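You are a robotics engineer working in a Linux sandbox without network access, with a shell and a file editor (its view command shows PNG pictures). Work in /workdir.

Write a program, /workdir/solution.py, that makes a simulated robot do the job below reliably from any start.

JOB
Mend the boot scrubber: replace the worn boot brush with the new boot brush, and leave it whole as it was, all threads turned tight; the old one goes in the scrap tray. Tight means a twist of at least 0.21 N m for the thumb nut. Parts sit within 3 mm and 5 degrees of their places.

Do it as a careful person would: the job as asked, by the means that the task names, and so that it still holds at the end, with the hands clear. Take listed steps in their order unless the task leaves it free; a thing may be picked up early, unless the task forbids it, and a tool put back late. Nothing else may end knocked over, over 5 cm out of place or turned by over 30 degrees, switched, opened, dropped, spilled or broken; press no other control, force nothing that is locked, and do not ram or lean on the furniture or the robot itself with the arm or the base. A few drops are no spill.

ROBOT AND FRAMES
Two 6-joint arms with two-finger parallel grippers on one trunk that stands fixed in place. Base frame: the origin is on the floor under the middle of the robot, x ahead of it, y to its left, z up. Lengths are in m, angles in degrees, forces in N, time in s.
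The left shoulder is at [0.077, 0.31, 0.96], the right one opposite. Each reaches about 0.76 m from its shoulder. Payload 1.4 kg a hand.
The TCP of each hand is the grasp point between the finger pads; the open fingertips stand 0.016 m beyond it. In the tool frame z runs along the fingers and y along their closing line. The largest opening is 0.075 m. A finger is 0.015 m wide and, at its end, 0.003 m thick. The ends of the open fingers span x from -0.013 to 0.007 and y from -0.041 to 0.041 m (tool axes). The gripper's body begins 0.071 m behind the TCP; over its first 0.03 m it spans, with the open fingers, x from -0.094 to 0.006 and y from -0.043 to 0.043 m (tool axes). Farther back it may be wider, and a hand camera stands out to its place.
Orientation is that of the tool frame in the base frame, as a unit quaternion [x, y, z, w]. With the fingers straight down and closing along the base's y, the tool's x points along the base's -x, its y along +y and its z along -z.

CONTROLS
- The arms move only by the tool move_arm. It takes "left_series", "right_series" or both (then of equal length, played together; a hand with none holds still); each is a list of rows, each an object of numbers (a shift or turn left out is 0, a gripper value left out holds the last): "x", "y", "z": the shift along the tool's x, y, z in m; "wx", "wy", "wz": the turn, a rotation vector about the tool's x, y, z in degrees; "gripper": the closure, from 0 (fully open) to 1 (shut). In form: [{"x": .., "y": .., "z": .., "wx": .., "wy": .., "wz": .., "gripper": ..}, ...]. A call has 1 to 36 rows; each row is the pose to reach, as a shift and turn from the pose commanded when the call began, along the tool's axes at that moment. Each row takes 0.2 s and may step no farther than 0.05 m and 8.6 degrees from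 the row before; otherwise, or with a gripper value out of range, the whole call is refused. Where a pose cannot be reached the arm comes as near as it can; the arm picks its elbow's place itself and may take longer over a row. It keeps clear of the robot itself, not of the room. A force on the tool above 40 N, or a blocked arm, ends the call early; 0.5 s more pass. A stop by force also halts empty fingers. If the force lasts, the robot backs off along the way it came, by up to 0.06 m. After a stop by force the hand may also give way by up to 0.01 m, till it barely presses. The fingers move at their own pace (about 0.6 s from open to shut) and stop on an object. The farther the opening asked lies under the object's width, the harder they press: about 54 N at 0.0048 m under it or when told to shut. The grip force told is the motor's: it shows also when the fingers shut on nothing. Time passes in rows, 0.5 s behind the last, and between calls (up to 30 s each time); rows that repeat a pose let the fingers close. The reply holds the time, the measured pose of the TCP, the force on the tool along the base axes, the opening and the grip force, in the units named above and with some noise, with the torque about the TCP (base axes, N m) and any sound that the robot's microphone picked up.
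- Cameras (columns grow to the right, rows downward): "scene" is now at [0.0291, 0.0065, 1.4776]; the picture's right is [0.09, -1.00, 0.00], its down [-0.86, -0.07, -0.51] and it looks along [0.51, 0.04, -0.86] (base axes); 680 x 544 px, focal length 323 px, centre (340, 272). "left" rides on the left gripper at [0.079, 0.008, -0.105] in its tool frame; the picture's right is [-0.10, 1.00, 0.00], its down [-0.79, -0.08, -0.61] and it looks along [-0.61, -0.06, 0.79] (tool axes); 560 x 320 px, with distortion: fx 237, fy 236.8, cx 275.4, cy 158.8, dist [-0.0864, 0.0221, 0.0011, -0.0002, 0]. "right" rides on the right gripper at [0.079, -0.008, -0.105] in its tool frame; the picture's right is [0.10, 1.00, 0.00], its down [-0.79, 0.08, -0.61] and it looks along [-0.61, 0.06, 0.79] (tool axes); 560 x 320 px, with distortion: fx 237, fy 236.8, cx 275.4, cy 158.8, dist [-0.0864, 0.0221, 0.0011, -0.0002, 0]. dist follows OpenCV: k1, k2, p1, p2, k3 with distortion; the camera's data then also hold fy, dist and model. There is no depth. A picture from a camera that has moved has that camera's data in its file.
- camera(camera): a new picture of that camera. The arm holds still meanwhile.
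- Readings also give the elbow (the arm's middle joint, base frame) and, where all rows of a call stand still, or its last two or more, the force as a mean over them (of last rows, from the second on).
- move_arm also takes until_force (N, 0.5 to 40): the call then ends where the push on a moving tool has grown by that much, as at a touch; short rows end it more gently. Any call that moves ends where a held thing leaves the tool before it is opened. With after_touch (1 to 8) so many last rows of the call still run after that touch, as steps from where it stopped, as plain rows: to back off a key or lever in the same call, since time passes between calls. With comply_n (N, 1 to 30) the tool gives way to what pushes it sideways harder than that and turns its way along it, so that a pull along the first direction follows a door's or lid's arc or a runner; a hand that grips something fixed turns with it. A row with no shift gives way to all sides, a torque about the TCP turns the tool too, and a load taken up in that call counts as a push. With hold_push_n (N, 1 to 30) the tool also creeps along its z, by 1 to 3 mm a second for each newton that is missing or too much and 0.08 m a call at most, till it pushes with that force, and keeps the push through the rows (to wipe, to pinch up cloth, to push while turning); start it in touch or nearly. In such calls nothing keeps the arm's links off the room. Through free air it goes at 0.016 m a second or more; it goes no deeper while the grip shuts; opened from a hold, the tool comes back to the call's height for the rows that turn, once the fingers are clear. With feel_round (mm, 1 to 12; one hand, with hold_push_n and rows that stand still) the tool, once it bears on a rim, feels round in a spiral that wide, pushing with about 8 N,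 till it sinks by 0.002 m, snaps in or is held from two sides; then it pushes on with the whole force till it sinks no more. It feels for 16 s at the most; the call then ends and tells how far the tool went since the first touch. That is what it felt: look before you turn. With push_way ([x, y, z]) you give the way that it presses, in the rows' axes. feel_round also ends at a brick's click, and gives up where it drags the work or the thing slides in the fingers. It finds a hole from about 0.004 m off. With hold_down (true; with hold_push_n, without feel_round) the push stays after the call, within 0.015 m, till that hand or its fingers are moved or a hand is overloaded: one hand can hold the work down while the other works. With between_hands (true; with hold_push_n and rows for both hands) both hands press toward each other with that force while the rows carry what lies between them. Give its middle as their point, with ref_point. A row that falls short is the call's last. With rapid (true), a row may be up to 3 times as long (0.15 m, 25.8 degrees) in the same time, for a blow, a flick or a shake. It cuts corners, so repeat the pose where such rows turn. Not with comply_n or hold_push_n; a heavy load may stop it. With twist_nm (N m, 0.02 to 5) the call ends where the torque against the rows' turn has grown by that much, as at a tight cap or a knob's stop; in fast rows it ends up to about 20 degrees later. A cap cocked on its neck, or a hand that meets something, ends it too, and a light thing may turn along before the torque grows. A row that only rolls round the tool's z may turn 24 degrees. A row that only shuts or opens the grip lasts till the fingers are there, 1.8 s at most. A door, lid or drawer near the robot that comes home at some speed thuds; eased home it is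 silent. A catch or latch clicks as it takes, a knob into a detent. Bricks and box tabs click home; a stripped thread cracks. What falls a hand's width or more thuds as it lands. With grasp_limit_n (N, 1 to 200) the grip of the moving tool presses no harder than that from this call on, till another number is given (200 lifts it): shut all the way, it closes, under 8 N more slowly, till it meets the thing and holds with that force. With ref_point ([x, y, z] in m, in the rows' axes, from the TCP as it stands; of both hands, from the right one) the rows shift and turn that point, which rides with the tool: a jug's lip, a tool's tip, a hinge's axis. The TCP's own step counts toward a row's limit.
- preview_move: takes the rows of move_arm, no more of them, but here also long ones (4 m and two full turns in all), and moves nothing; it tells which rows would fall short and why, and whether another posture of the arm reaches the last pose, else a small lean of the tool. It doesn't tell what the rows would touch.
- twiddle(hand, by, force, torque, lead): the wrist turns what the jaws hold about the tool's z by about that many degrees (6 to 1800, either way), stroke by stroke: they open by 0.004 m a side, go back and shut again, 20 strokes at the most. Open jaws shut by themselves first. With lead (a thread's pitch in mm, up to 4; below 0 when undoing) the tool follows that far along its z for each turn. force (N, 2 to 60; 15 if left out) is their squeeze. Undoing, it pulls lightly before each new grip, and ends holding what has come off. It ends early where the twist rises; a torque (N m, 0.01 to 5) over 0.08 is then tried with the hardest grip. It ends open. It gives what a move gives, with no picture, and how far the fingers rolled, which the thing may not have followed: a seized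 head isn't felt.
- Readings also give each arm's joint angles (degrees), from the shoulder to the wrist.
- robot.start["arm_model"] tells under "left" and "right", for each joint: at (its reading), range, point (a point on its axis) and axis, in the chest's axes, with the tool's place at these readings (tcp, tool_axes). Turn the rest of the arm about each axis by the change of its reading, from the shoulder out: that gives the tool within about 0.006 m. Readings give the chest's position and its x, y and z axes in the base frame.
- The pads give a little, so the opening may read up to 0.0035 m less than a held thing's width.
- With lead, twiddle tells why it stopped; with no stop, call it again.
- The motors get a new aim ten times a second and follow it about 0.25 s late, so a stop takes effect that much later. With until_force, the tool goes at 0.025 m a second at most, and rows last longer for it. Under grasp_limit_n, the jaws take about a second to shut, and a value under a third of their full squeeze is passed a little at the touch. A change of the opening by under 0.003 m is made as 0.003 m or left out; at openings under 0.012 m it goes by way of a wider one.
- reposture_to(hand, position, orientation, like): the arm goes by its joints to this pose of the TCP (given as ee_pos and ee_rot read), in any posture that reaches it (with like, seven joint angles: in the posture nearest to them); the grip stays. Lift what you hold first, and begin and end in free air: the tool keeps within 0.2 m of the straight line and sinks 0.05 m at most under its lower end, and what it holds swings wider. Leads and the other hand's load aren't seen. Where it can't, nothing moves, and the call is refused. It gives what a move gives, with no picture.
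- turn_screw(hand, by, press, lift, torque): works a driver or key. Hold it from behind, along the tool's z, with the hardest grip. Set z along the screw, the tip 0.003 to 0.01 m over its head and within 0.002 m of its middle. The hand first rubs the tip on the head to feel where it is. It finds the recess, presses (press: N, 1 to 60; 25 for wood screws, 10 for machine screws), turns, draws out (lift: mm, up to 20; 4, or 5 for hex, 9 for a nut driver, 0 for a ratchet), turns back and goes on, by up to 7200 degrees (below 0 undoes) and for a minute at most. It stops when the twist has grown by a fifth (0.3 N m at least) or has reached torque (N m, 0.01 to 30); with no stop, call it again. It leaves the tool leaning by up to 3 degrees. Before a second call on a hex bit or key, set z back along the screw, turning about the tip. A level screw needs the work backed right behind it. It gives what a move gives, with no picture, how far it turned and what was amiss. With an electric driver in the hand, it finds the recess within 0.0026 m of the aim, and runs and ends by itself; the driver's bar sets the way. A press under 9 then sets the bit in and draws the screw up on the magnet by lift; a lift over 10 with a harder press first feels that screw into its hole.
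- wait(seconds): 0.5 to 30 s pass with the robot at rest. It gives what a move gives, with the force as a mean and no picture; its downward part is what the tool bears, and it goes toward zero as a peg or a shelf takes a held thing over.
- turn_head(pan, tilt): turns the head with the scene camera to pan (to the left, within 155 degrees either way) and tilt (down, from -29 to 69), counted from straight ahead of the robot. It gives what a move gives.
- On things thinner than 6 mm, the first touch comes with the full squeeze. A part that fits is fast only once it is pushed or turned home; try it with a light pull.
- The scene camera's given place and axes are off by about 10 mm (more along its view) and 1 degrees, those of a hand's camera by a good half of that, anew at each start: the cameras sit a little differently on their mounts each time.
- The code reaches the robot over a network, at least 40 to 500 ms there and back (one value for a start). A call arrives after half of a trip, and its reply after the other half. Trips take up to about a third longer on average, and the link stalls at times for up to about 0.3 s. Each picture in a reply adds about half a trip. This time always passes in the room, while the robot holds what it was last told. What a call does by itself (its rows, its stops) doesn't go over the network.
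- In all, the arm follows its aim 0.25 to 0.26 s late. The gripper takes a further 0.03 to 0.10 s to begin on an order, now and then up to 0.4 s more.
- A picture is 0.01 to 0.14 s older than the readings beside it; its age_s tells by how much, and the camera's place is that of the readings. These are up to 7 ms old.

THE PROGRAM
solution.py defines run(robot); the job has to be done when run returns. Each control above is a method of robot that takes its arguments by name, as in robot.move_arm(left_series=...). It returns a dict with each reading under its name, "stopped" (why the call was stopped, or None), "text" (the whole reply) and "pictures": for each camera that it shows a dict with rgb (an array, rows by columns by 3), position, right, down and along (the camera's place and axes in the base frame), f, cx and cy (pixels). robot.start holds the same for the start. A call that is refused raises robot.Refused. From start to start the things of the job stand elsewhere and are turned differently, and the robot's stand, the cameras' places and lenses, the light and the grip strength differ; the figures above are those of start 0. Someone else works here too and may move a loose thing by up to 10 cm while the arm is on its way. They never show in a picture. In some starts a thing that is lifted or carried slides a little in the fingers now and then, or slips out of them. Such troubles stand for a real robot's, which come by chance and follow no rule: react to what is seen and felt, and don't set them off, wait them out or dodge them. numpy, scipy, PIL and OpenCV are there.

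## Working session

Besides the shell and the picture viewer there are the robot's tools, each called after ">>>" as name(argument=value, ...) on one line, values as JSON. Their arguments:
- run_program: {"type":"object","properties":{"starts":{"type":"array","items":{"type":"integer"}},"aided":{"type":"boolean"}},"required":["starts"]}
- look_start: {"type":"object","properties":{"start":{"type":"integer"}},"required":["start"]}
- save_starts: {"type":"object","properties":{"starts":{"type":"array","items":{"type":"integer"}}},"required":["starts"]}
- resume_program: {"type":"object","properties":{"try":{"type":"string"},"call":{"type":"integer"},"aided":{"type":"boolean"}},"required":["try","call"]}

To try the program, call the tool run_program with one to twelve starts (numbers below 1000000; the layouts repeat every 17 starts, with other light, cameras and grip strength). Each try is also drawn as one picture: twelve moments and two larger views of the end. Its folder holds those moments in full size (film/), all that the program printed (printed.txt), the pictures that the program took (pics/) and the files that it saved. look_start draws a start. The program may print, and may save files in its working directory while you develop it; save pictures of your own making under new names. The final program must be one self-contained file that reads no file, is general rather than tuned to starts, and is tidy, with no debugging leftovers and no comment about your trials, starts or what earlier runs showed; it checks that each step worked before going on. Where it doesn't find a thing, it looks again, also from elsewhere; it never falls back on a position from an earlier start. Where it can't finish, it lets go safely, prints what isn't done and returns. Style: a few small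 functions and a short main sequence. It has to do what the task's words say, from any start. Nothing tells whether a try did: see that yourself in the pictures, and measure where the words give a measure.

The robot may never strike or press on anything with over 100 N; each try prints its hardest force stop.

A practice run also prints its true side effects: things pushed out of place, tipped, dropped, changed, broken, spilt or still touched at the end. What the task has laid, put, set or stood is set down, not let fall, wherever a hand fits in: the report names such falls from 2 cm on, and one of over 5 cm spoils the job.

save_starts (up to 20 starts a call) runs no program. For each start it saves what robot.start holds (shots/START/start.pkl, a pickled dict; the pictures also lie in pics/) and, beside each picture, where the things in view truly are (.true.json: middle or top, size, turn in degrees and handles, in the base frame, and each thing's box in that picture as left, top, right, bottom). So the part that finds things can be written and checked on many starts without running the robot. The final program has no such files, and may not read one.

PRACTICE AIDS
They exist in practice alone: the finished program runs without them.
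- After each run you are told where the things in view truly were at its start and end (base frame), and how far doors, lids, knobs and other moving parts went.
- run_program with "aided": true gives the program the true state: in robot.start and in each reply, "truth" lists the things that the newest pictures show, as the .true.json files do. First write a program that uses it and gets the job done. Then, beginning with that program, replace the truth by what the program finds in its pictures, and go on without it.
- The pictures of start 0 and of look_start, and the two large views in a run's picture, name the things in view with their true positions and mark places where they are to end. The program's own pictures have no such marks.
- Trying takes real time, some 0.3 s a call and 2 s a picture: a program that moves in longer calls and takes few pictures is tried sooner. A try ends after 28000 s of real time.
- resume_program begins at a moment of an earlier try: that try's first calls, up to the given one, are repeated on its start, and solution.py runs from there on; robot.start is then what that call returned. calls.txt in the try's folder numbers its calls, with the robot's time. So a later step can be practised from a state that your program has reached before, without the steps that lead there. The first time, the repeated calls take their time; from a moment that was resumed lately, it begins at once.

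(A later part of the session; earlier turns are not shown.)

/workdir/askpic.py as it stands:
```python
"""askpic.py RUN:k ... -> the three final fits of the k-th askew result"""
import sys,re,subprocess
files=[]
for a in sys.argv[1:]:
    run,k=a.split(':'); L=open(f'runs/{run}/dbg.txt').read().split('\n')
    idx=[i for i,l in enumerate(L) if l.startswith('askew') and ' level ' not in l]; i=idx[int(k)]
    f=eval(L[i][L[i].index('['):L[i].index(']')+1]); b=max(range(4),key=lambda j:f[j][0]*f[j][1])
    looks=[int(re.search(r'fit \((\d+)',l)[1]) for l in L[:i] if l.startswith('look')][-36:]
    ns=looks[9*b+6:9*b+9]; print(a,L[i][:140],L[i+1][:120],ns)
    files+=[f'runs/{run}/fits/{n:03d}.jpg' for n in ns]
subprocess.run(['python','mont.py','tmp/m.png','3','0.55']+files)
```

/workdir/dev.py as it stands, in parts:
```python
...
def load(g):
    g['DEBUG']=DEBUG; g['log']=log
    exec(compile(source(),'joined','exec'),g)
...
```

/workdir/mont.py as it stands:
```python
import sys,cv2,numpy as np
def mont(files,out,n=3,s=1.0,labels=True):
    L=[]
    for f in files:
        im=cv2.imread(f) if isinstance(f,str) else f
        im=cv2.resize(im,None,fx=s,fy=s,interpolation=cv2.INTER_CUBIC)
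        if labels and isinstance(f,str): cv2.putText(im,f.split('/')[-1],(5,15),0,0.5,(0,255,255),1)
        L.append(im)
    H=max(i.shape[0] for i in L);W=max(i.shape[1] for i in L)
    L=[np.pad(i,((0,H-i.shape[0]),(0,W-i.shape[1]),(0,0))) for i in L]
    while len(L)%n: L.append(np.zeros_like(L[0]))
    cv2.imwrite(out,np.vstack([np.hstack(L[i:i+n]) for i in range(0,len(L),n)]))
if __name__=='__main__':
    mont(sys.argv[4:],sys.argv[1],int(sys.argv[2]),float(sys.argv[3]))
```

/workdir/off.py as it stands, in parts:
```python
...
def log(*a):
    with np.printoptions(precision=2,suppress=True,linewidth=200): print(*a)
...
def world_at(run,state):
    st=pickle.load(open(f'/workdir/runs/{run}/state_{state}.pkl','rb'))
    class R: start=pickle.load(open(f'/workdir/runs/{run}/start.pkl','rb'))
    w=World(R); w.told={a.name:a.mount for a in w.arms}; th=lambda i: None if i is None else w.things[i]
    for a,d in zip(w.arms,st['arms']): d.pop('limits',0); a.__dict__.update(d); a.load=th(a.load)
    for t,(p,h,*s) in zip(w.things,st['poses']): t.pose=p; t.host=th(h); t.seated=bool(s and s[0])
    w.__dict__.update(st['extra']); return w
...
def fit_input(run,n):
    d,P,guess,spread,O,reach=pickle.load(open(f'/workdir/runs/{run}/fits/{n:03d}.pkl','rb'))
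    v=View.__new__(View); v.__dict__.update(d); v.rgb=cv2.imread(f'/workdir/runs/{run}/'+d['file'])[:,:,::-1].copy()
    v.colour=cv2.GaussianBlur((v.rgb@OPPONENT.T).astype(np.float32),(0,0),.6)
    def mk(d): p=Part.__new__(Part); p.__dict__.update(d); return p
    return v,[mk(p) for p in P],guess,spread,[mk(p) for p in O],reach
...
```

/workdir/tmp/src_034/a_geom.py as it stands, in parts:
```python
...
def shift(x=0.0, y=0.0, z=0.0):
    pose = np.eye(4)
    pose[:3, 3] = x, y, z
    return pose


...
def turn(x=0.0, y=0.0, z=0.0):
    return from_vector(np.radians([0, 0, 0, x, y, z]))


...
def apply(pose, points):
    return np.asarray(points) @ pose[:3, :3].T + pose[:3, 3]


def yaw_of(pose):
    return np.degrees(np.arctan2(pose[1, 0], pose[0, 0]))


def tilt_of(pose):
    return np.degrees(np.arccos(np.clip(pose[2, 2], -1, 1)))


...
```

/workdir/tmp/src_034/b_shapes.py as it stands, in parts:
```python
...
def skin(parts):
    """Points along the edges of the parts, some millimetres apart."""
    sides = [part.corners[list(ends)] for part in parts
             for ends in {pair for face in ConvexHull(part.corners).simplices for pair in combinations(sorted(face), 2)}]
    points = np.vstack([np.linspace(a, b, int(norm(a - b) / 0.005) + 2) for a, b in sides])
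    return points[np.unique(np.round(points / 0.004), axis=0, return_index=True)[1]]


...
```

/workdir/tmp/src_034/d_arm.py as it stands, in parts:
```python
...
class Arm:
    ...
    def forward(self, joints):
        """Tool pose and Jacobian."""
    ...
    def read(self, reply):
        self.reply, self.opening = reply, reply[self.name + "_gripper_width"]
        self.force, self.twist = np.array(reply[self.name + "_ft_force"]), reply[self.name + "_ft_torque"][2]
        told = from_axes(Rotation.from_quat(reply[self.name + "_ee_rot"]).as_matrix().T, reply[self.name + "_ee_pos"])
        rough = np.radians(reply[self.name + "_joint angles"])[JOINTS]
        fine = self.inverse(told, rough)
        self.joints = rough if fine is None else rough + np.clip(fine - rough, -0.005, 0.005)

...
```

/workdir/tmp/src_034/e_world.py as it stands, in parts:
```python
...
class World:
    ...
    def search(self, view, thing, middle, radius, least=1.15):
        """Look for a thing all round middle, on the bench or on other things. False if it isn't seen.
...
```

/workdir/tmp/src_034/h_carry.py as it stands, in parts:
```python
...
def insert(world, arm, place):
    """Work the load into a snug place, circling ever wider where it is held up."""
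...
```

View /workdir/tmp/m.png

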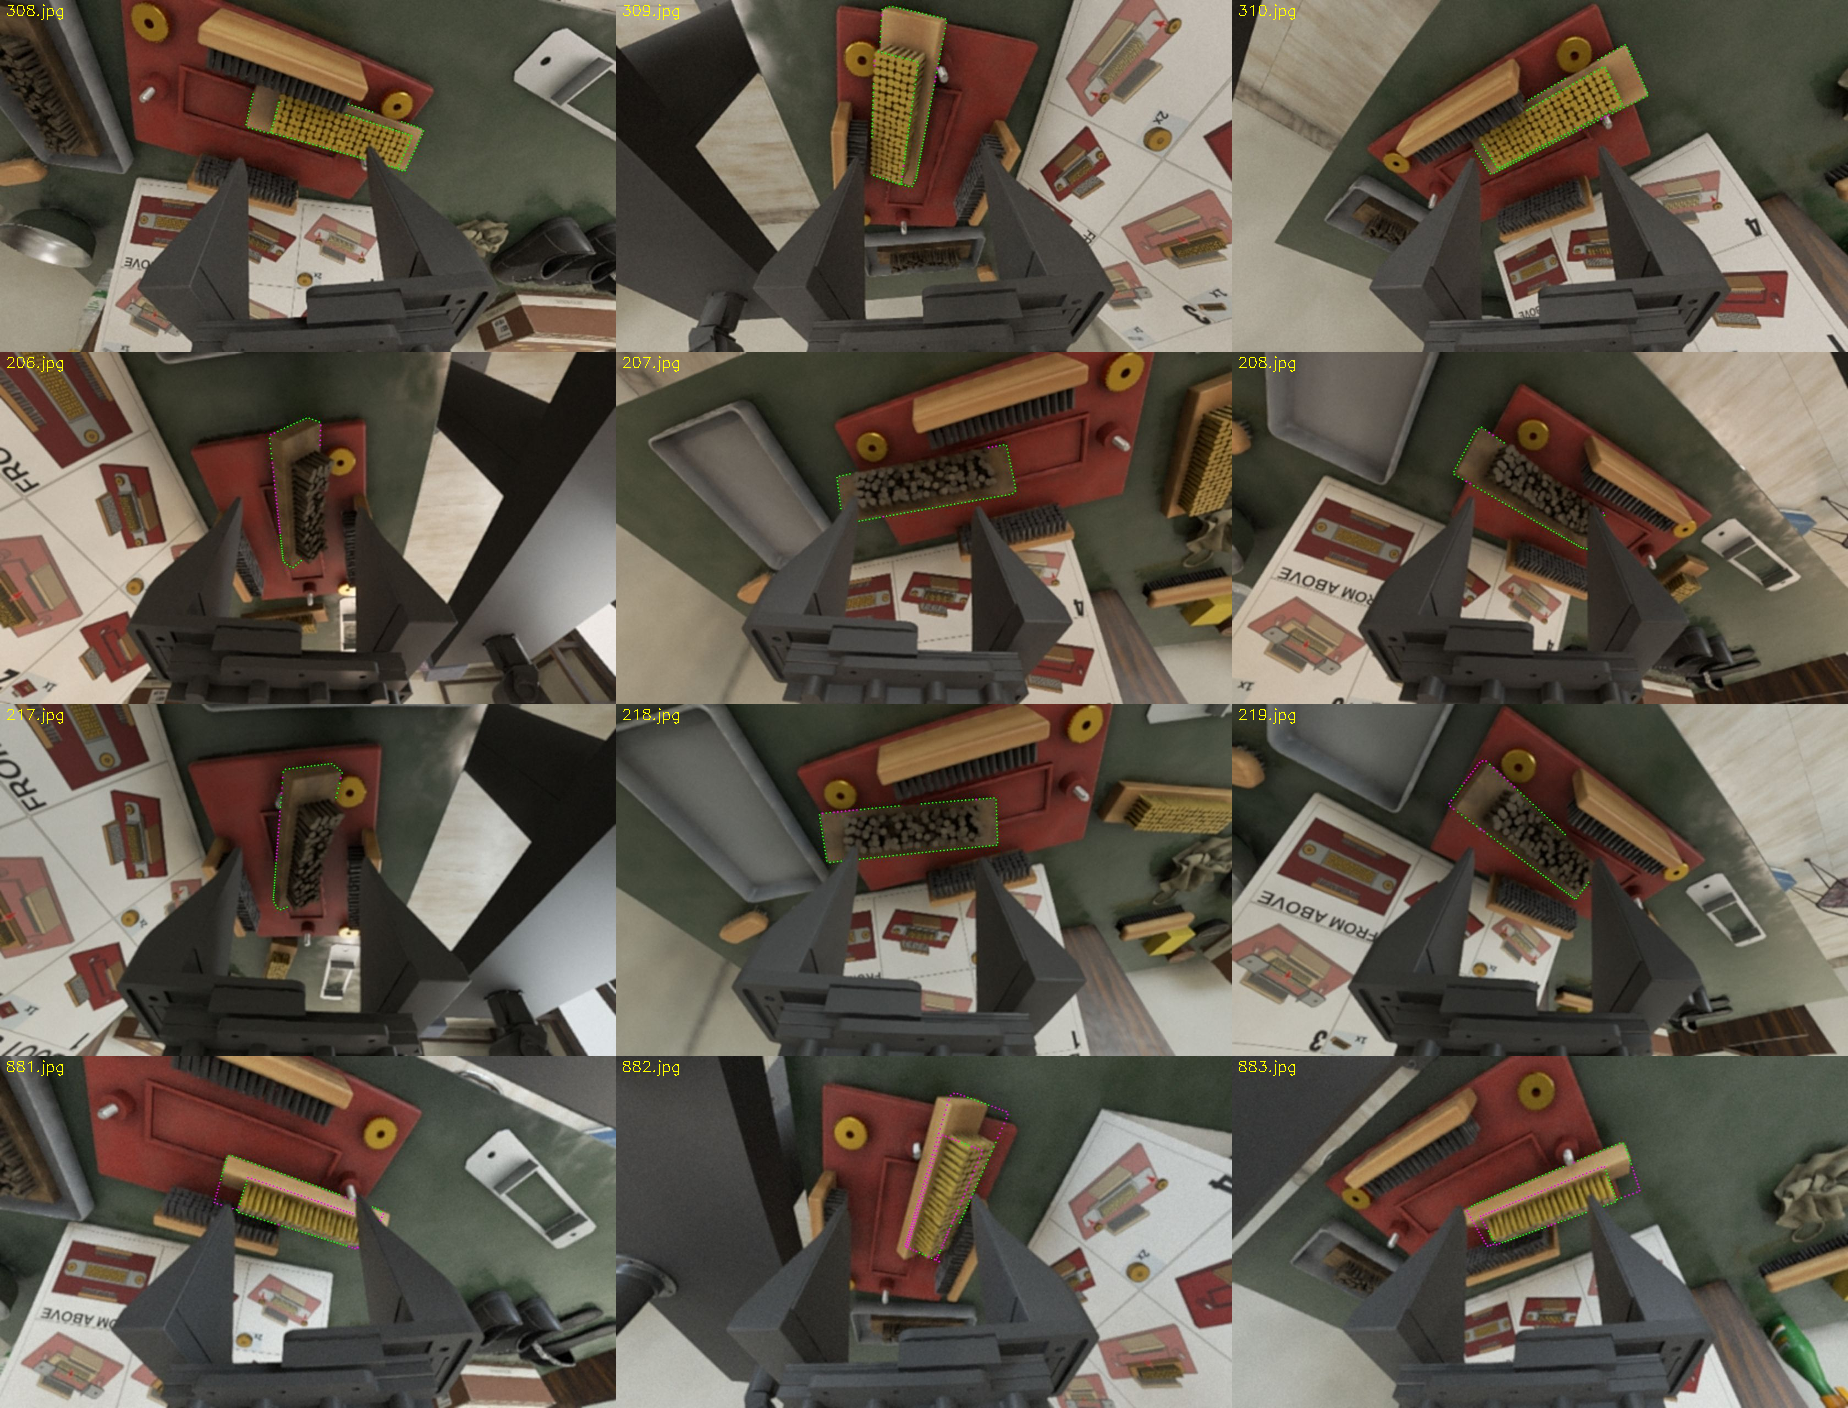

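```bash
cd /workdir && f=runs/035_start6/dbg.txt; n=$(grep -n "^right" $f | head -1 | cut -d: -f1); sed -n "$((n-2)),$((n+18))p" $f | cut -c1-190; echo; f=runs/035_start1/dbg.txt; grep -n "^MISHAP the right" -B7 -A1 $f | grep -v "^[0-9]*-look" | cut -c1-210 | head -64
```

```text
askew scraper frame [(11.9, 0.87, 48), (9.1, 0.85, 131), (11.9, 0.87, 48), (5.4, 0.16, 132)] [373.6   81.79 822.73]
    truth [('scraper f', 368, 87, 829, -102.0, 48)] [('scrubber ', 396, 43, 819, -97.0, 0)]
right scraper frame right width 0.003 [78.4  0.  15. ] roll 0 slants 38 10 [ 408. -470.  780.]
  t429.6 l n 7 [ 259.01  321.91 1029.48] F [ 3.8 -0.7  1.4] Tz 0.01 w 74.9 g 0.0 {'rapid': True}
  t430.7 r n 1 [ 256.9  -320.86 1025.7 ] F [ 0.2 -0.2 -0.6] Tz 0.0 w 20.5 g 0.1 
  t435.8 r n 22 [429.05 150.15 905.16] F [ -4.9 -11.   -0.3] Tz -0.04 w 20.5 g 0.2 {'rapid': True}
look scraper frame 0.57 [ 2.47 -3.5   2.72 -3.03  0.08  0.28] fit (148, 231)
  t437.5 r n 3 [395.54 160.67 879.34] F [-1.5 -6.4  0.6] Tz 0.05 w 20.5 g 0.1 
look scraper frame 0.5 [ 0.84  0.13  1.95  0.36 -0.33 -0.22] fit (149, 309)
  t439.8 r n 6 [375.09 164.84 860.01] F [0.8 1.4 1.9] Tz 0.04 w 20.5 g 0.1 
  t441.1 r n 3 [374.41 164.84 844.81] F [-1.7 -4.9  2. ] Tz -0.03 w 20.5 g 0.1 
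  t442.2 r n 1 [375.39 166.48 845.59] F [1.3 3.9 2. ] Tz -0.01 w 2.9 g 55.2 
  t443.3 r n 8 [373.48 166.62 848.06] F [-0.6 -5.5 -4.8] Tz 0.01 w 2.9 g 55.1  right hand out of reach, approached as far as the arm can: row 2 (row 2: the arm would meet the other arm; shor
trail scraper frame 61.4
MISHAP the scraper frame met something
    truth 235 ('scrubber ', 396, 43, 819, -97.0, 0) ('new boot ', 345, 279, 802, -168.0, 0) ('scraper f', 365, 88, 829, -102.0, 47) ('thumb nut', 342, 176, 807, -131.0, 0) ('thumb nut', 313,
  t444.2 r n 1 [373.1  166.37 846.92] F [-0.7 -2.6 -3.5] Tz 0.0 w 2.9 g 55.1 
  t448.3 r n 8 [373.01 166.69 847.12] F [-0.6 -2.7 -4.3] Tz 0.03 w 2.9 g 54.7  right hand out of reach, approached as far as the arm can: row 1 (row 1: the arm would meet the other arm; shor
trail scraper frame 61.7
  t449.4 r n 2 [372.81 167.08 846.62] F [-0.9 -0.8 -1.2] Tz 0.04 w 2.9 g 54.8 
lower -5.0 [-0.2   0.39 -0.5 ]

285-  t315.3 r n 2 [233.09 -32.74 828.17] F [ 1.1 -0.8  1.2] Tz -0.04 w 31.3 g 53.3 
286-lower 11.5 [ 0.46  0.2  11.69]
287-  t316.3 r n 2 [233.27 -31.82 825.36] F [ 0.9 -0.2  0.3] Tz 0.02 w 31.3 g 53.0 
288-lower 6.5 [0.63 1.12 8.88]
289-  t317.3 r n 3 [233.27 -31.92 825.36] F [-0.1 -0.4  0.5] Tz 0.04 w 31.3 g 53.5  right hand out of reach, approached as far as the arm can: row 2 (row 2: the arm would meet the robot's body; short by 0.004 m
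290:MISHAP the right nut met something
291-    truth 182 ('scrubber ', 303, 86, 819, -95.0, 0) ('new boot ', 388, 396, 802, 9.0, 0) ('scraper f', 303, 86, 828, -95.0, 0) ('thumb nut', 246, 215, 807, -130.0, 0) ('thumb nut', 226, -33, 813, -26.0, 2) 
--
398-  t359.4 r n 4 [233.74 -52.42 853.16] F [-0.8 -0.6  2. ] Tz -0.05 w 48.7 g 0.0 
400-  t361.4 r n 6 [235.69 -50.2  829.82] F [-0.4  0.6  1.9] Tz -0.02 w 48.7 g 0.0 
401-  t362.6 r n 3 [233.75 -50.88 816.25] F [0.  0.2 2. ] Tz 0.0 w 48.7 g 0.0 
402-  t364.1 r n 1 [233.8  -52.5  815.13] F [0.3 0.1 2.7] Tz 0.0 w 27.9 g 53.3 
403-  t365.7 r n 9 [231.26 -54.5  853.41] F [-0.8 -0.3 -2.1] Tz -0.01 w 0.0 g 40.6  stopped in row 6 (right hand): the held thing left the tool; the commanded pose is now the measured one
404:MISHAP the right nut is not in the fingers
405-    truth 213 ('scrubber ', 303, 86, 819, -95.0, 0) ('new boot ', 388, 396, 802, 9.0, 0) ('scraper f', 303, 86, 828, -95.0, 0) ('thumb nut', 246, 215, 807, -130.0, 0) ('thumb nut', 231, -58, 811, 9.0, 47) (
--
535-  t421.7 r n 2 [ 274.28 -361.22  798.5 ] F [-0.4  0.2  1.1] Tz 0.02 w 28.2 g 52.9 
536-lower 0.8 [-1.31  0.49 -0.45]
537-  t422.8 r n 2 [ 274.22 -361.31  795.81] F [-0.4 -0.1  6.4] Tz -0.02 w 28.2 g 52.7 
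538-lower -4.2 [-1.37  0.4  -3.13]
539-  t424.0 r n 3 [ 274.44 -360.89  795.61] F [-4.4  2.2 13.7] Tz -0.03 w 28.2 g 52.8 
540-lower -9.2 [-1.15  0.83 -3.34]
541-  t425.0 r n 3 [ 274.3  -361.73  795.6 ] F [-4.1  2.1 15.4] Tz -0.07 w 28.2 g 52.7  right hand out of reach, approached as far as the arm can: row 2 (row 2: the arm would meet the robot's body; short by 0.0
542:MISHAP the right nut met something
543-    truth 259 ('scrubber ', 303, 86, 819, -95.0, 0) ('new boot ', 388, 396, 802, 9.0, 0) ('scraper f', 303, 86, 828, -95.0, 0) ('thumb nut', 246, 215, 807, -130.0, 0) ('thumb nut', 266, -353, 793, -47.0, 50
--
680-  t471.7 r n 5 [ 268.17 -333.8   832.87] F [ 0.3 -1.   1.4] Tz -0.01 w 49.3 g 0.1 
682-  t473.7 r n 6 [ 269.54 -335.14  812.6 ] F [ 1.7 -0.1  1.7] Tz 0.03 w 49.3 g 0.1 
683-  t474.9 r n 3 [ 269.02 -334.2   798.55] F [ 0.1 -0.6  2.2] Tz 0.02 w 49.3 g 0.1 
684-  t475.9 r n 1 [ 268.8  -334.01  798.12] F [-0.9 -1.4  2.3] Tz 0.02 w 31.6 g 53.2 
685-  t478.5 r n 11 [ 268.96 -334.12  853.64] F [0.2 0.6 0.6] Tz 0.05 w 0.0 g 41.2  stopped in row 8 (right hand): the held thing left the tool; the commanded pose is now the measured one
686:MISHAP the right nut is not in the fingers
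687-    truth 306 ('scrubber ', 303, 86, 819, -95.0, 0) ('new boot ', 388, 396, 802, 9.0, 0) ('scraper f', 303, 86, 828, -95.0, 0) ('thumb nut', 246, 215, 807, -130.0, 0) ('thumb nut', 264, -342, 792, -39.0, 47
--
906-  t543.7 r n 6 [ 204.1  -353.64  907.46] F [ 1.8 -0.7  0.9] Tz 0.03 w 49.0 g 0.1  right hand out of reach, approached as far as the arm can: row 1 (row 1: the arm would meet the robot's body; short by 0.016
908-  t544.8 r n 6 [ 204.1  -353.64  907.46] F [ 1.9 -0.8  0.4] Tz 0.05 w 49.0 g 0.1  right hand out of reach, approached as far as the arm can: row 1 (row 1: the arm would meet the robot's body; short by 0.03 
909-  t545.6 r n 6 [ 204.1  -353.64  907.46] F [ 0.5 -1.   1. ] Tz 0.06 w 49.0 g 0.1  right hand out of reach, approached as far as the arm can: row 1 (row 1: the arm would meet the robot's body; short by 0.029
910-settle 2 112.3
911-  t546.4 r n 1 [ 204.1  -353.64  907.46] F [ 1.1 -0.6  1.2] Tz 0.01 w 49.0 g 0.1 
912:MISHAP the right hand met something
913-    truth 366 ('scrubber ', 303, 86, 819, -95.0, 0) ('new boot ', 388, 396, 802, 9.0, 0) ('scraper f', 303, 86, 828, -95.0, 0) ('thumb nut', 246, 215, 807, -130.0, 0) ('thumb nut', 260, -344, 788, -47.0, 0)
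--
1012-  t568.5 r n 6 [ 205.77 -352.44  907.19] F [ 1.1 -0.7 -0.1] Tz 0.05 w 49.0 g 0.2  right hand out of reach, approached as far as the arm can: row 1 (row 1: the arm would meet the robot's body; short by 0.01
1014-  t569.5 r n 6 [ 205.77 -352.44  907.19] F [ 0.2 -1.3  0.7] Tz 0.03 w 49.0 g 0.1  right hand out of reach, approached as far as the arm can: row 1 (row 1: the arm would meet the robot's body; short by 0.02
1015-  t570.3 r n 6 [ 205.77 -352.44  907.19] F [ 0.9 -0.9  0.9] Tz -0.01 w 49.0 g 0.1  right hand out of reach, approached as far as the arm can: row 1 (row 1: the arm would meet the robot's body; short by 0.0
1016-settle 2 111.0
1017-  t571.1 r n 1 [ 205.67 -352.45  907.19] F [-0.7 -0.8  0.7] Tz 0.0 w 49.0 g 0.0 
1018:MISHAP the right hand met something
1019-    truth 390 ('scrubber ', 303, 86, 819, -95.0, 0) ('new boot ', 388, 396, 802, 9.0, 0) ('scraper f', 303, 86, 828, -95.0, 0) ('thumb nut', 246, 215, 807, -130.0, 0) ('thumb nut', 260, -344, 788, -47.0, 0
```

```bash
cd /workdir && grep -c "would meet" runs/0[123]*/dbg.txt | grep -v ":0" | tr '\n' ' '; echo; grep -h "would meet" runs/0[23]*/dbg.txt | grep -o "would meet [a-z' ]*" | sort | uniq -c; cat > tmp/meet.py <<'F'
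import sys,glob,re; sys.path.insert(0,'/workdir')
from off import *
for f in sorted(glob.glob('runs/0[123]*/dbg.txt')):
    run=f.split('/')[1]; L=[l for l in open(f) if 'would meet the robot' in l]
    if not L: continue
    try: M=pickle.load(open(f'runs/{run}/moves.pkl','rb')); w=world_at(run,0)
    except Exception as e: continue
    last=None
    for l in L:
        t=float(re.search(r't([\d.]+)',l)[1]); m=min(M,key=lambda m:abs(m[-1]-t)); a=w.arms[m[0]=='right']; P=a.forward(m[2])[0]
        if last is not None and gap(P,last)[0]<.01: continue
        last=P; log(run,t,m[0][0],P[:3,3]*1000,'yaw',round(yaw_of(P@DOWN)),'z',P[:3,2],np.degrees(m[2]).round(),re.search(r'short by [\d.]+',l)[0])
F
python tmp/meet.py | cut -c1-200
```

```text
runs/012_start1/dbg.txt:2 runs/012_start10/dbg.txt:2 runs/012_start13/dbg.txt:1 runs/012_start14/dbg.txt:2 runs/012_start15/dbg.txt:1 runs/029_start2/dbg.txt:1 runs/030_start2/dbg.txt:3 runs/032_start69/dbg.txt:1 runs/035_start1/dbg.txt:28 runs/035_start2/dbg.txt:6 runs/035_start6/dbg.txt:31 
     40 would meet the other arm
     30 would meet the robot's body
032_start69 361.9 r [222.9 -46.4 822.2] yaw 161 z [-0.05 -0.   -1.  ] [ 64.  17. 123.  41.  87. -97.] short by 0.004
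035_start1 317.3 r [226.2 -45.5 822.5] yaw 161 z [-0.04  0.   -1.  ] [ 64.  17. 123.  41.  88. -97.] short by 0.004
035_start1 425.0 r [ 264.2 -352.1  793.9] yaw -6 z [ 0.31  0.05 -0.95] [-18.  -1. 153.  12.  82. -12.] short by 0.005
035_start1 430.3 r [ 255.4 -337.4  863. ] yaw -6 z [ 0.36  0.05 -0.93] [-16. -20. 148.  32.  82.  -9.] short by 0.009
035_start1 445.6 r [ 257.1 -337.4  796.1] yaw -6 z [ 0.37  0.04 -0.93] [-15.  -7. 159.   8.  82.  -9.] short by 0.006
035_start1 463.7 r [ 199.  -331.3  904. ] yaw -3 z [ 0.03  0.06 -1.  ] [-14. -18. 137.  60.  86. -11.] short by 0.014
035_start1 536.6 r [ 195.1 -342.9  905.2] yaw -5 z [ 0.04  0.06 -1.  ] [-18. -19. 137.  60.  86. -13.] short by 0.016
035_start2 631.4 l [ 313.5 -151.1  839.3] yaw 5 z [ 0.63  0.07 -0.77] [ 68.  53.  62.  52. 128.  69.] short by 0.004
```

```bash
cd /workdir && cat > tmp/meet2.py <<'F'
import sys,glob,re; sys.path.insert(0,'/workdir')
from off import *
C=np.array([(x,s*y,z) for x,y,z in((-.094,.043,-.1),(.1,.028,-.125)) for s in(-1,1)]); R=[]
for f in sorted(glob.glob('runs/0[23]*/moves.pkl')):
    run=f.split('/')[1]
    try: M=pickle.load(open(f,'rb')); w=world_at(run,0)
    except Exception as e: continue
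    bad={round(float(re.search(r't([\d.]+)',l)[1]),1) for l in open(f'runs/{run}/dbg.txt') if 'would meet the robot' in l}
    for m in M:
        a=w.arms[m[0]=='right']; p=apply(a.forward(m[1] if round(m[-1],1) not in bad else m[2])[0],C); k=p[:,0].argmin()
        R.append((*p[k],k//2,round(m[-1],1) in bad))
R=np.array(R)
for b in(0,1):
  for y0 in np.arange(0,.7,.1):
    s=R[(abs(R[:,1])>=y0)&(abs(R[:,1])<y0+.1)&(R[:,4]==b)]
    if len(s): s=s[np.argsort(s[:,0])]; log('bad' if b else 'ok',round(y0,1),len(s),*[(r[:4]*[1000,1000,1000,1]).round().astype(int) for r in s[np.unique(np.round(s[:,0],2),return_index=True)[1]][:5]])
F
python tmp/meet2.py; grep -h "meet the other" runs/0[123]*/dbg.txt | cut -c1-60 | awk '{print $2,$5,$6,$7,$8}' | sort -u | head -12; ls runs/035_start1/film | head -3
```

```text
ok 0.0 7863 [  46  -24 1078    1] [ 95 -84 969   1] [ 107  -58 1033    1] [115 -56 970   1] [125 -56 927   0]
ok 0.1 5281 [  96 -185 1075    1] [108 161 965   1] [ 118  159 1085    1] [ 126 -153 1002    1] [ 137 -160  928    1]
ok 0.2 2386 [ 100  260 1086    1] [ 113  219 1033    1] [117 225 965   1] [ 126  212 1024    1] [ 135 -298 1152    1]
ok 0.3 1841 [  76 -322 1071    1] [  86 -325 1070    1] [ 110  385 1088    1] [ 116 -361  873    1] [ 126 -349  889    1]
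ok 0.4 441 [  75  482 1092    1] [  88 -426 1012    1] [  96 -424 1013    1] [ 134 -407 1158    1] [ 142 -401 1157    1]
ok 0.5 447 [ 146  567 1142    1] [ 155  589 1144    1] [ 165  583 1147    1] [ 187  525 1020    1] [ 198  524 1021    1]
ok 0.6 316 [ 131  613 1156    1] [ 136  616 1153    1] [ 145  607 1165    1] [ 156  614 1151    1] [ 165  609 1157    1]
bad 0.0 2 [125 -56 927   0]
bad 0.1 1 [ 155 -138  872    1]
bad 0.3 23 [  87 -369 1024    1] [ 115 -361  942    1] [ 129 -376  880    1]
None, hand would fall short:
l [ 294.04 -167.37 890.88]
l [ 294.1 -166.09 889.86]
l [ 297.56 -171.14 878.36]
l [ 297.66 -171.25 876.22]
l [ 297.72 -171.47 879.04]
r [338.9 154.54 870.91] F
r [338.94 161.22 867.19] F
r [338.94 161.23 867.09] F
r [371.34 161.79 852.42] F
r [371.41 162.1 856.07] F
r [371.42 162.98 844.79] F
00_0s.png
01_47s.png
02_78s.png
```

View /workdir/runs/035_start2/film.png

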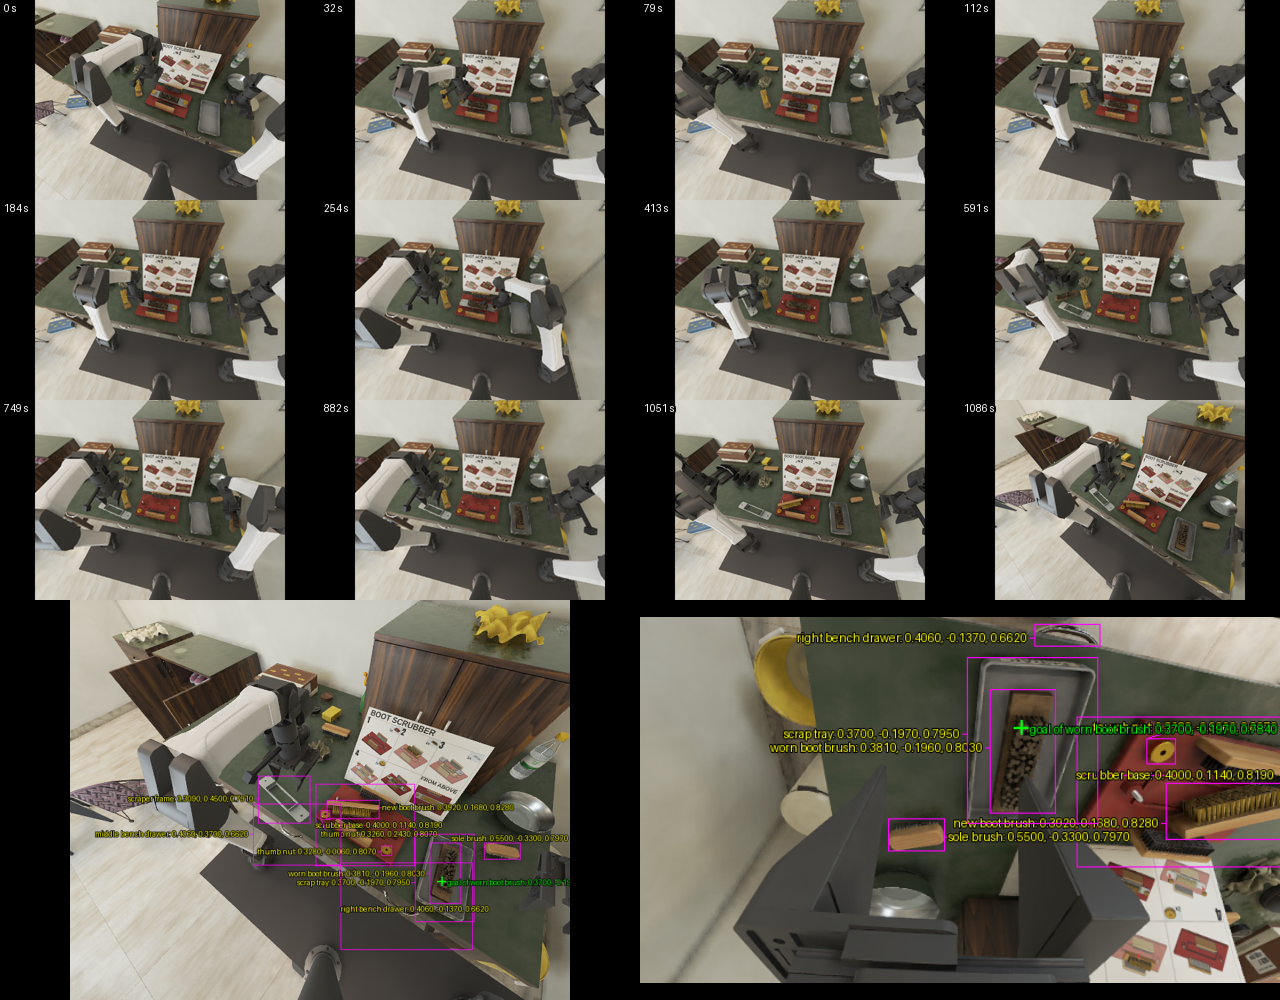

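```bash
cd /workdir && f=runs/035_start2/dbg.txt; n=$(grep -n "^MISHAP the new" $f | head -1 | cut -d: -f1); sed -n "$((n-13)),$((n+8))p" $f | cut -c1-200; echo ....; n=$(grep -n "^MISHAP the new" $f | tail -1 | cut -d: -f1);  sed -n "$((n-13)),$((n+14))p" $f | cut -c1-180; python askpic.py 035_start2:7 035_start2:8 035_start2:9
```

```text
  t970.4 l n 4 [349.52 179.12 884.02] F [-1.4  0.3  1.2] Tz -0.02 w 70.2 g 0.0 
look new brush 0.62 [ 1.41  2.2  -7.59  0.72  0.28  0.41] fit (626, 154)
  t972.4 l n 6 [350.35 180.4  880.54] F [-6.2  3.3 23.5] Tz -0.13 w 70.2 g 0.4 
  t974.1 l n 6 [350.4  180.76 878.65] F [-7.5  7.1 32.9] Tz -0.32 w 70.2 g 0.6 
settle 2 23.4
  t975.5 l n 6 [344.94 177.97 882.02] F [-2.1  0.3  1.7] Tz -0.01 w 69.9 g 0.0  stops so far: 1, the hardest at 46 N stopped in row 4 (left hand): the force on the tool passed its limit at 46 N (the r
settle 3 29.7
  t977.3 l n 6 [345.67 179.09 878.78] F [-9.1  6.  25.1] Tz -0.17 w 70.2 g 1.5  stops so far: 1, the hardest at 46 N
settle 4 26.4
  t978.7 l n 6 [338.66 176.08 880.78] F [-1.9  2.1  1.6] Tz -0.01 w 70.2 g 0.1  stops so far: 2, the hardest at 46 N stopped in row 5 (left hand): the force on the tool passed its limit at 46 N (the r
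  t980.9 l n 8 [343.73 184.31 863.14] F [-12.3   5.5  27.6] Tz 0.14 w 71.8 g 10.4  stops so far: 2, the hardest at 46 N
  t981.7 l n 1 [325.97 182.56 855.6 ] F [ 1.1 -0.2 -1.6] Tz -0.07 w 60.5 g 0.0  stops so far: 3, the hardest at 46 N stopped in row 1 (left hand): the force on the tool passed its limit at 44 N (the r
  t983.7 l n 7 [335.56 182.65 919.64] F [-2.6 -0.2 -3.8] Tz -0.02 w 0.0 g 45.4  stops so far: 3, the hardest at 46 N
MISHAP the new brush is not in the fingers
    truth 568 ('scrubber ', 400, 114, 819, -92.0, 0) ('new boot ', 383, 168, 828, -64.0, 109) ('scraper f', 309, 450, 791, -102.0, 0) ('thumb nut', 326, 243, 807, -107.0, 0) ('thumb nut', 328, -6, 807
  t984.5 l n 1 [335.56 182.65 920.04] F [ 0.  -0.4 -3.1] Tz -0.02 w 0.0 g 45.3  stops so far: 3, the hardest at 46 N
  t985.4 l n 2 [336.31 182.29 914.4 ] F [0.3 0.7 1.9] Tz -0.04 w 0.0 g 44.7  stops so far: 3, the hardest at 46 N
  t986.2 l n 1 [336.27 182.91 913.75] F [ 0.1 -0.3  0. ] Tz -0.03 w 0.0 g 45.0  stops so far: 3, the hardest at 46 N
  t987.4 l n 1 [336.38 183.01 913.85] F [-2.5  0.2 -0.7] Tz 0.0 w 69.9 g 0.0  stops so far: 3, the hardest at 46 N
  t989.7 l n 9 [342.94 138.66 964.16] F [ 0.   1.8 -1. ] Tz 0.06 w 69.9 g 0.0 {'rapid': True} stops so far: 3, the hardest at 46 N
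look scrubber 0.98 [-0.13  0.88 -0.23 -0.2  -0.02 -0.27] fit (627, 260)
look scrubber 0.98 [ 2.87  3.88  0.29 -0.24 -0.06 -0.27] fit (628, 260)
....
  t1029.9 l n 3 [398.58 163.26 838.36] F [-1.5  0.1  0.2] Tz 0.02 w 61.0 g 1.7  stops so far: 3, the hardest at 46 N
  t1031.0 l n 3 [399.37 161.75 827.08] F [-2.   2.3  4. ] Tz 0.0 w 61.0 g 2.0  stops so far: 3, the hardest at 46 N
  t1032.0 l n 1 [399.38 161.84 827.11] F [1.  1.3 5.1] Tz 0.02 w 60.2 g 54.3  stops so far: 3, the hardest at 46 N
  t1033.3 l n 1 [397.01 160.91 826.99] F [-2.6  1.3  3.6] Tz -0.05 w 61.0 g 1.8  stops so far: 3, the hardest at 46 N
  t1034.5 l n 3 [401.05 161.18 828.73] F [ 1.5  0.  -2.1] Tz 0.04 w 61.0 g 1.2  stops so far: 3, the hardest at 46 N
  t1035.6 l n 3 [400.59 161.83 828.84] F [ 0.8 -1.3 -0.9] Tz -0.02 w 61.0 g 1.3  stops so far: 3, the hardest at 46 N
settle 2 3.0
  t1036.8 l n 3 [399.92 160.92 829.11] F [ 0.7  0.8 -0.8] Tz 0.0 w 61.0 g 1.2  stops so far: 3, the hardest at 46 N
settle 3 2.3
  t1038.0 l n 3 [400.93 161.73 831.16] F [-2.3  0.2 -1.5] Tz 0.02 w 60.8 g 0.3  stops so far: 3, the hardest at 46 N
settle 4 2.8
  t1039.2 l n 3 [400.67 161.84 830.41] F [ 4.2 -0.8  0.1] Tz -0.03 w 61.0 g 0.8  stops so far: 3, the hardest at 46 N
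  t1040.6 l n 1 [400.49 162.04 830.44] F [ 2.1 -1.   0.3] Tz -0.03 w 59.9 g 54.6  stops so far: 3, the hardest at 46 N
MISHAP the new brush is not in the fingers
    truth 599 ('scrubber ', 400, 114, 819, -92.0, 0) ('new boot ', 393, 169, 829, -64.0, 107) ('scraper f', 309, 450, 791, -102.0, 0) ('thumb nut', 326, 243, 807, -107.0, 0) ('thum
  t1041.6 l n 1 [396.13 160.07 833.11] F [ 0.4 -0.9  0.3] Tz -0.09 w 74.8 g 0.0  stops so far: 3, the hardest at 46 N
  t1043.0 l n 4 [395.64 161.28 901.72] F [ 0.6 -0.1 -1.8] Tz 0.0 w 75.1 g 0.0  stops so far: 3, the hardest at 46 N
  t1044.3 l n 4 [343.27 135.09 961.66] F [ 5.7 -2.2  1.8] Tz -0.02 w 75.1 g 0.2 {'rapid': True} stops so far: 3, the hardest at 46 N
look scrubber 0.94 [-0.28  0.88  0.48  0.25  0.03  0.02] fit (689, 314)
look scrubber 0.94 [ 2.72  3.88  0.77  0.01 -0.03  0.01] fit (690, 314)
cand 0 0.41 0.94 [406.35  96.52 780.77]
look scrubber 0.08 [-3.59  7.11 -1.47  0.72 -1.11  2.64] fit (691, 292)
cand 0 0.28 0.08 [422.54  86.13 778.53]
look scrubber 0.13 [ 0.48  5.71  0.85  0.89 -1.27 -1.34] fit (692, 157)
cand 0 0.27 0.13 [350.19 108.59 780.85]
look scrubber 0.18 [ 17.27 -21.28  -0.2   -1.83  -1.26   3.74] fit (693, 152)
cand 0 0.26 0.18 [346.63 183.15 779.8 ]
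look scrubber 0.16 [ 4.04 -2.63  0.12  0.43 -0.55  1.06] fit (694, 187)
035_start2:7 askew new brush [(6.3, 0.53, 17), (6.2, 0.54, 17), (3.8, 0.57, 131), (4.6, 0.67, 174)] [366.   150.1  838.65]     truth [('new boot ', 361, 163, 831, -82.0, 94)] [('scrubber ', 399, 114, 819, -91.0, 0)] [604, 605, 606]
035_start2:8 askew new brush [(5.9, 0.52, 71), (5.9, 0.52, 71), (5.6, 0.45, 34), (5.8, 0.51, 71)] [406.88 157.73 817.89]     truth [('new boot ', 383, 168, 828, -64.0, 109)] [('scrubber ', 400, 114, 819, -92.0, 0)] [657, 658, 659]Traceback (most recent call last):
  File "/workdir/askpic.py", line 6, in <module>
    idx=[i for i,l in enumerate(L) if l.startswith('askew') and ' level ' not in l]; i=idx[int(k)]
                                                                                       ~~~^^^^^^^^
IndexError: list index out of range
```

View /workdir/tmp/m.png

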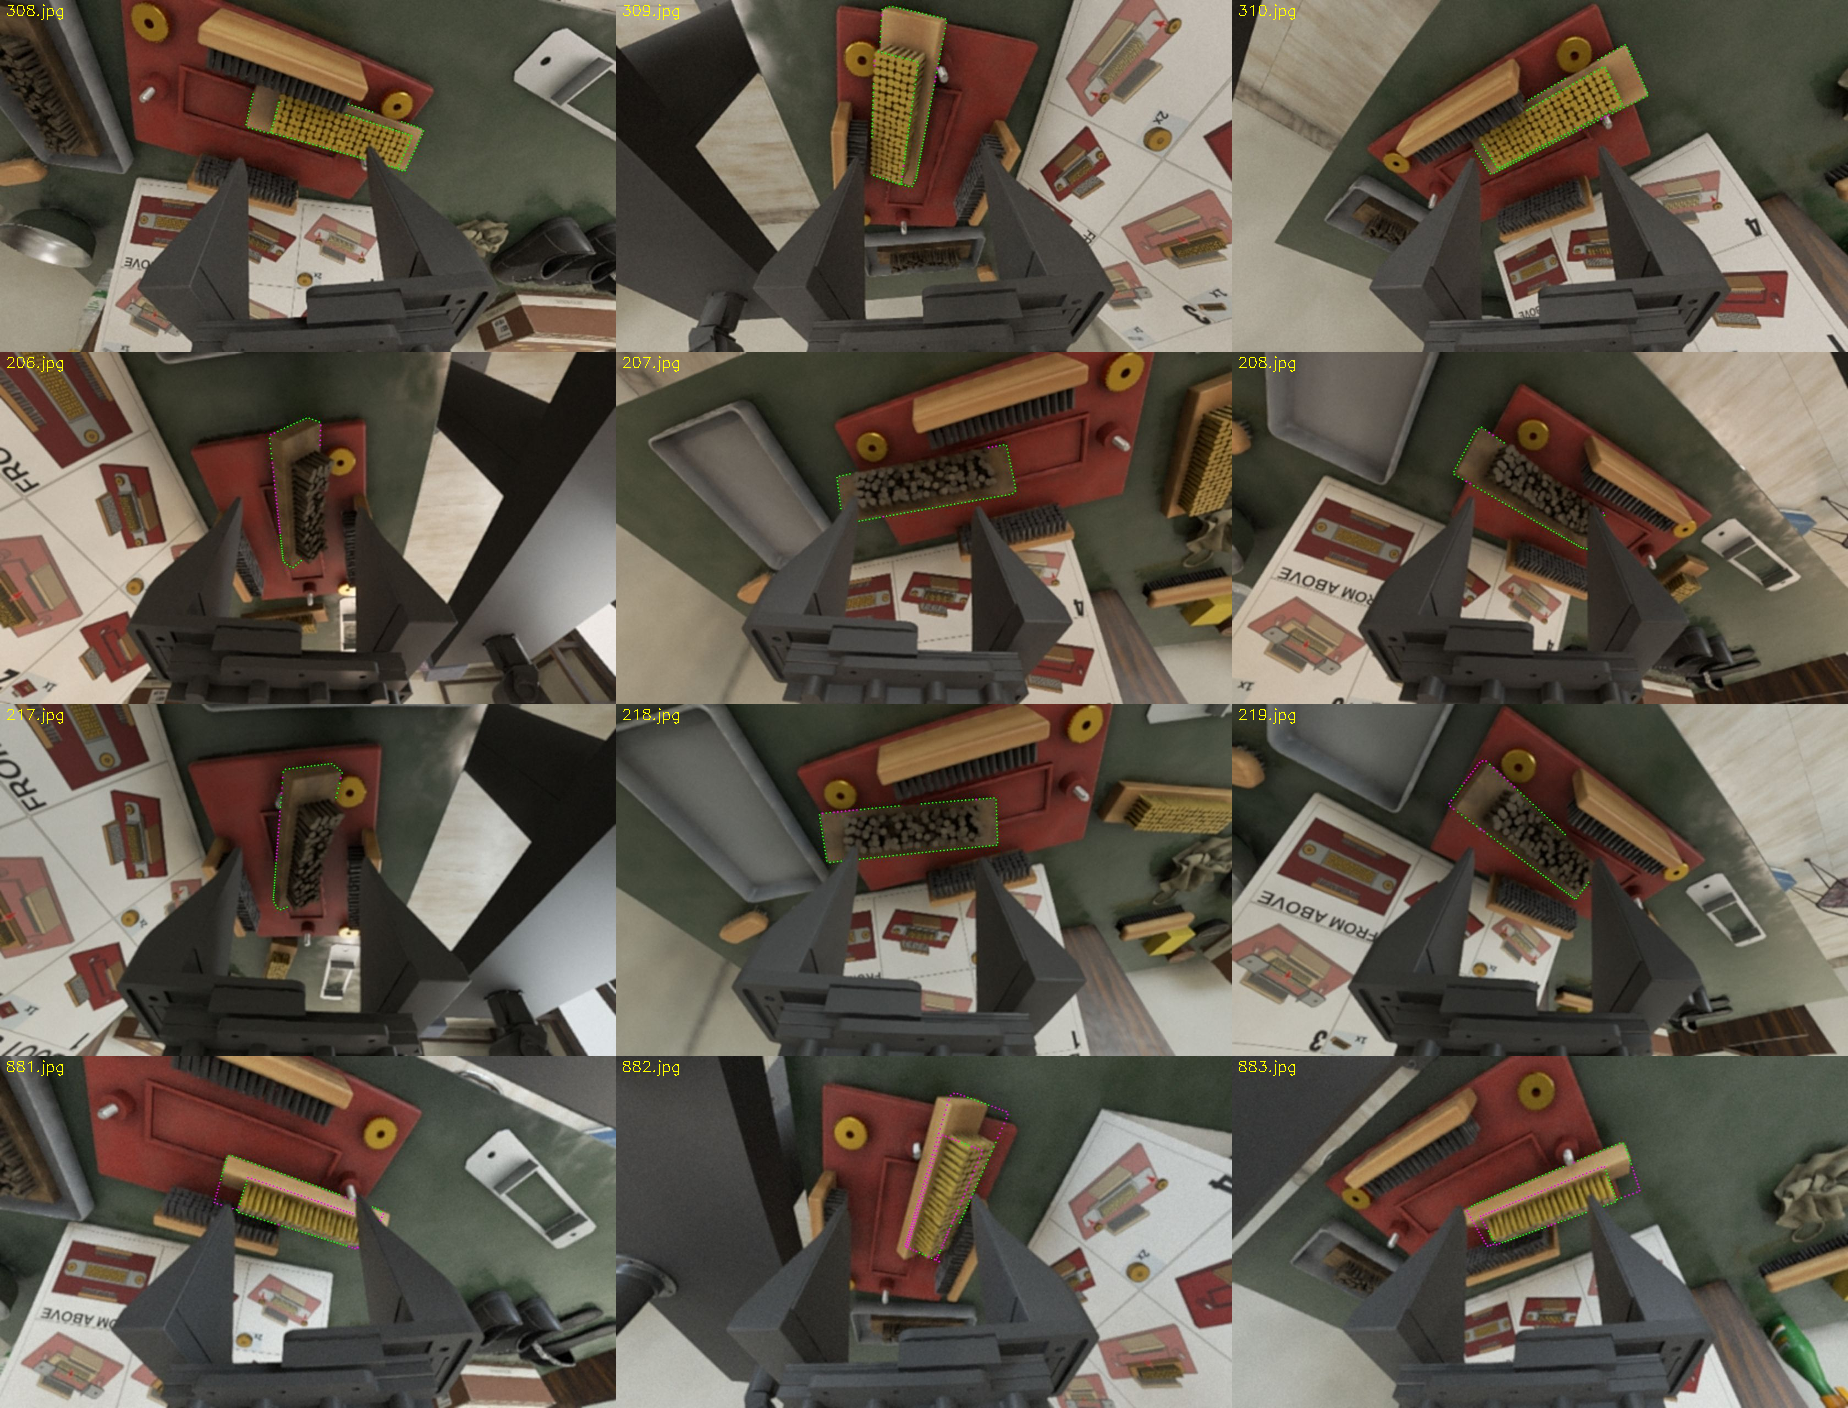

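```bash
cd /workdir && grep -h "^settle" runs/0[23]*/dbg.txt | awk '$3>5{print $2,$3}' | sort -n -k2 | awk '{printf "%s:%s ",$1,$2}' | cut -c1-700; cat > askset.py <<'F'
"""the askew searches of some runs as offline cases"""
from off import *
import re,glob,off
def cases(runs):
    for run in runs:
        L=open(f'/workdir/runs/{run}/dbg.txt').read().split('\n'); step=0; last=None; fresh=True
        for i,l in enumerate(L):
            if l.startswith('===== '): step=int(l[6:8])
            if l.startswith(('MISHAP','right ')): fresh=True
            if l.startswith('rest 0 ') and fresh:
                ns=[int(re.search(r'fit \((\d+)',x)[1]) for x in L[i:i+40] if x.startswith('look')][:3]
                j=next(j for j in range(i,len(L)) if L[j].startswith('askew')); name=' '.join(L[j].split()[1:3])
                tr=eval(L[j+1].split('truth')[1].split('] [')[0]+']'); fresh=False
                if tr and tr[0][1:4]!=last: last=tr[0][1:4]; yield run,step,name,ns,tr[0][1:]
def setup(run,step,name,ns,tr):
    w=world_at(run,step-1); t=next(t for t in w.things if t.name==name); t.host=None; t.seated=False; V=[]
    for n in ns:
        v,P,g,s,O,r=fit_input(run,n); v.hand=O[-6:]; V.append(v)
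    t.pose=shift(tr[0]/1000+.02,tr[1]/1000-.025,.86)@turn(z=tr[3]+12)
    return w,t,V
def error(t,pose,tr):
    c=(t.skin.max(0)+t.skin.min(0))/2
    return round(norm(apply(pose,c)*1000-tr[:3])),round(tilt_of(pose)-tr[4])
if __name__=='__main__':
    C=list(cases([f.split('/')[-1] for f in sorted(glob.glob('/workdir/runs/035*'))])); pickle.dump(C,open('/workdir/tmp/askset.pkl','wb'))
    for k,c in enumerate(C): print(k,*c)
F
echo; python askset.py
```

```text
2:5.1 2:5.1 2:5.1 2:5.1 3:5.1 3:5.2 2:5.3 2:5.4 3:5.4 3:5.4 4:5.4 2:5.5 4:5.5 3:5.6 4:5.6 4:5.6 2:5.7 3:5.7 3:5.8 4:5.8 3:5.9 2:6.0 3:6.2 3:6.4 2:6.6 4:6.7 2:7.0 2:7.1 2:7.4 4:7.4 3:7.7 2:7.8 3:9.5 3:12.3 2:23.4 4:26.4 4:26.9 3:29.7 3:36.6 4:36.8 3:37.9 2:41.7 2:41.9 2:76.8 2:111.0 2:112.3 

0 035_start0 3 scraper frame [102, 103, 104] (418, 109, 834, -98.0, 52)
1 035_start0 4 worn brush [235, 236, 237] (463, -199, 828, -77.0, 2)
2 035_start0 5 new brush [302, 303, 304] (419, 50, 830, 80.0, 24)
3 035_start1 3 scraper frame [692, 693, 694] (282, 233, 834, -82.0, 22)
4 035_start1 4 worn brush [776, 777, 778] (341, -14, 823, -94.0, 9)
5 035_start1 5 new brush [866, 867, 868] (347, 166, 833, -96.0, 40)
6 035_start1 5 new brush [1085, 1086, 1087] (349, 162, 826, -102.0, 121)
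7 035_start12 3 scraper frame [110, 111, 112] (420, 114, 839, -103.0, 24)
8 035_start12 4 worn brush [195, 196, 197] (471, -114, 825, -104.0, 98)
9 035_start12 4 worn brush [250, 251, 252] (405, -490, 803, 164.0, 113)
10 035_start2 3 scraper frame [117, 118, 119] (361, 148, 829, -92.0, 48)
11 035_start2 4 worn brush [208, 209, 210] (393, 66, 840, -95.0, 13)
12 035_start2 4 worn brush [267, 268, 269] (421, 572, 799, -56.0, 0)
13 035_start2 4 worn brush [320, 321, 322] (373, -184, 807, -5.0, 113)
14 035_start2 4 worn brush [373, 374, 375] (363, -413, 803, -12.0, 113)
15 035_start2 4 worn brush [426, 427, 428] (360, -415, 803, -11.0, 113)
16 035_start2 5 new brush [541, 542, 543] (361, 163, 831, -82.0, 94)
17 035_start2 5 new brush [651, 652, 653] (383, 168, 828, -64.0, 109)
18 035_start3 3 scraper frame [115, 116, 117] (403, 165, 829, -83.0, 15)
19 035_start3 4 worn brush [200, 201, 202] (434, -68, 836, -95.0, 46)
20 035_start5 3 scraper frame [111, 112, 113] (402, 211, 834, -97.0, 62)
21 035_start5 4 worn brush [228, 229, 230] (423, 68, 839, -100.0, 13)
22 035_start5 6 scraper frame [388, 389, 390] (405, 160, 830, -105.0, 57)
23 035_start5 6 scraper frame [471, 472, 473] (428, 99, 828, -100.0, 0)
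24 035_start6 3 scraper frame [112, 113, 114] (368, 87, 829, -102.0, 48)
25 035_start6 3 scraper frame [170, 171, 172] (368, 86, 829, -102.0, 48)
26 035_start6 3 scraper frame [227, 228, 229] (366, 76, 829, -102.0, 48)
27 035_start6 3 scraper frame [283, 284, 285] (365, 74, 829, -101.0, 48)
28 035_start6 3 scraper frame [339, 340, 341] (367, 78, 829, -102.0, 48)
29 035_start6 3 scraper frame [395, 396, 397] (365, 79, 829, -101.0, 48)
30 035_start6 3 scraper frame [455, 456, 457] (364, 83, 829, -100.0, 48)
31 035_start6 3 scraper frame [514, 515, 516] (366, 90, 829, -101.0, 48)
32 035_start6 4 worn brush [628, 629, 630] (350, -14, 832, -105.0, 84)
33 035_start6 4 worn brush [680, 681, 681] (372, -356, 803, -178.0, 113)
34 035_start7 3 scraper frame [118, 119, 120] (415, 177, 829, -98.0, 46)
35 035_start7 4 worn brush [202, 203, 204] (441, -6, 836, -98.0, 36)
```

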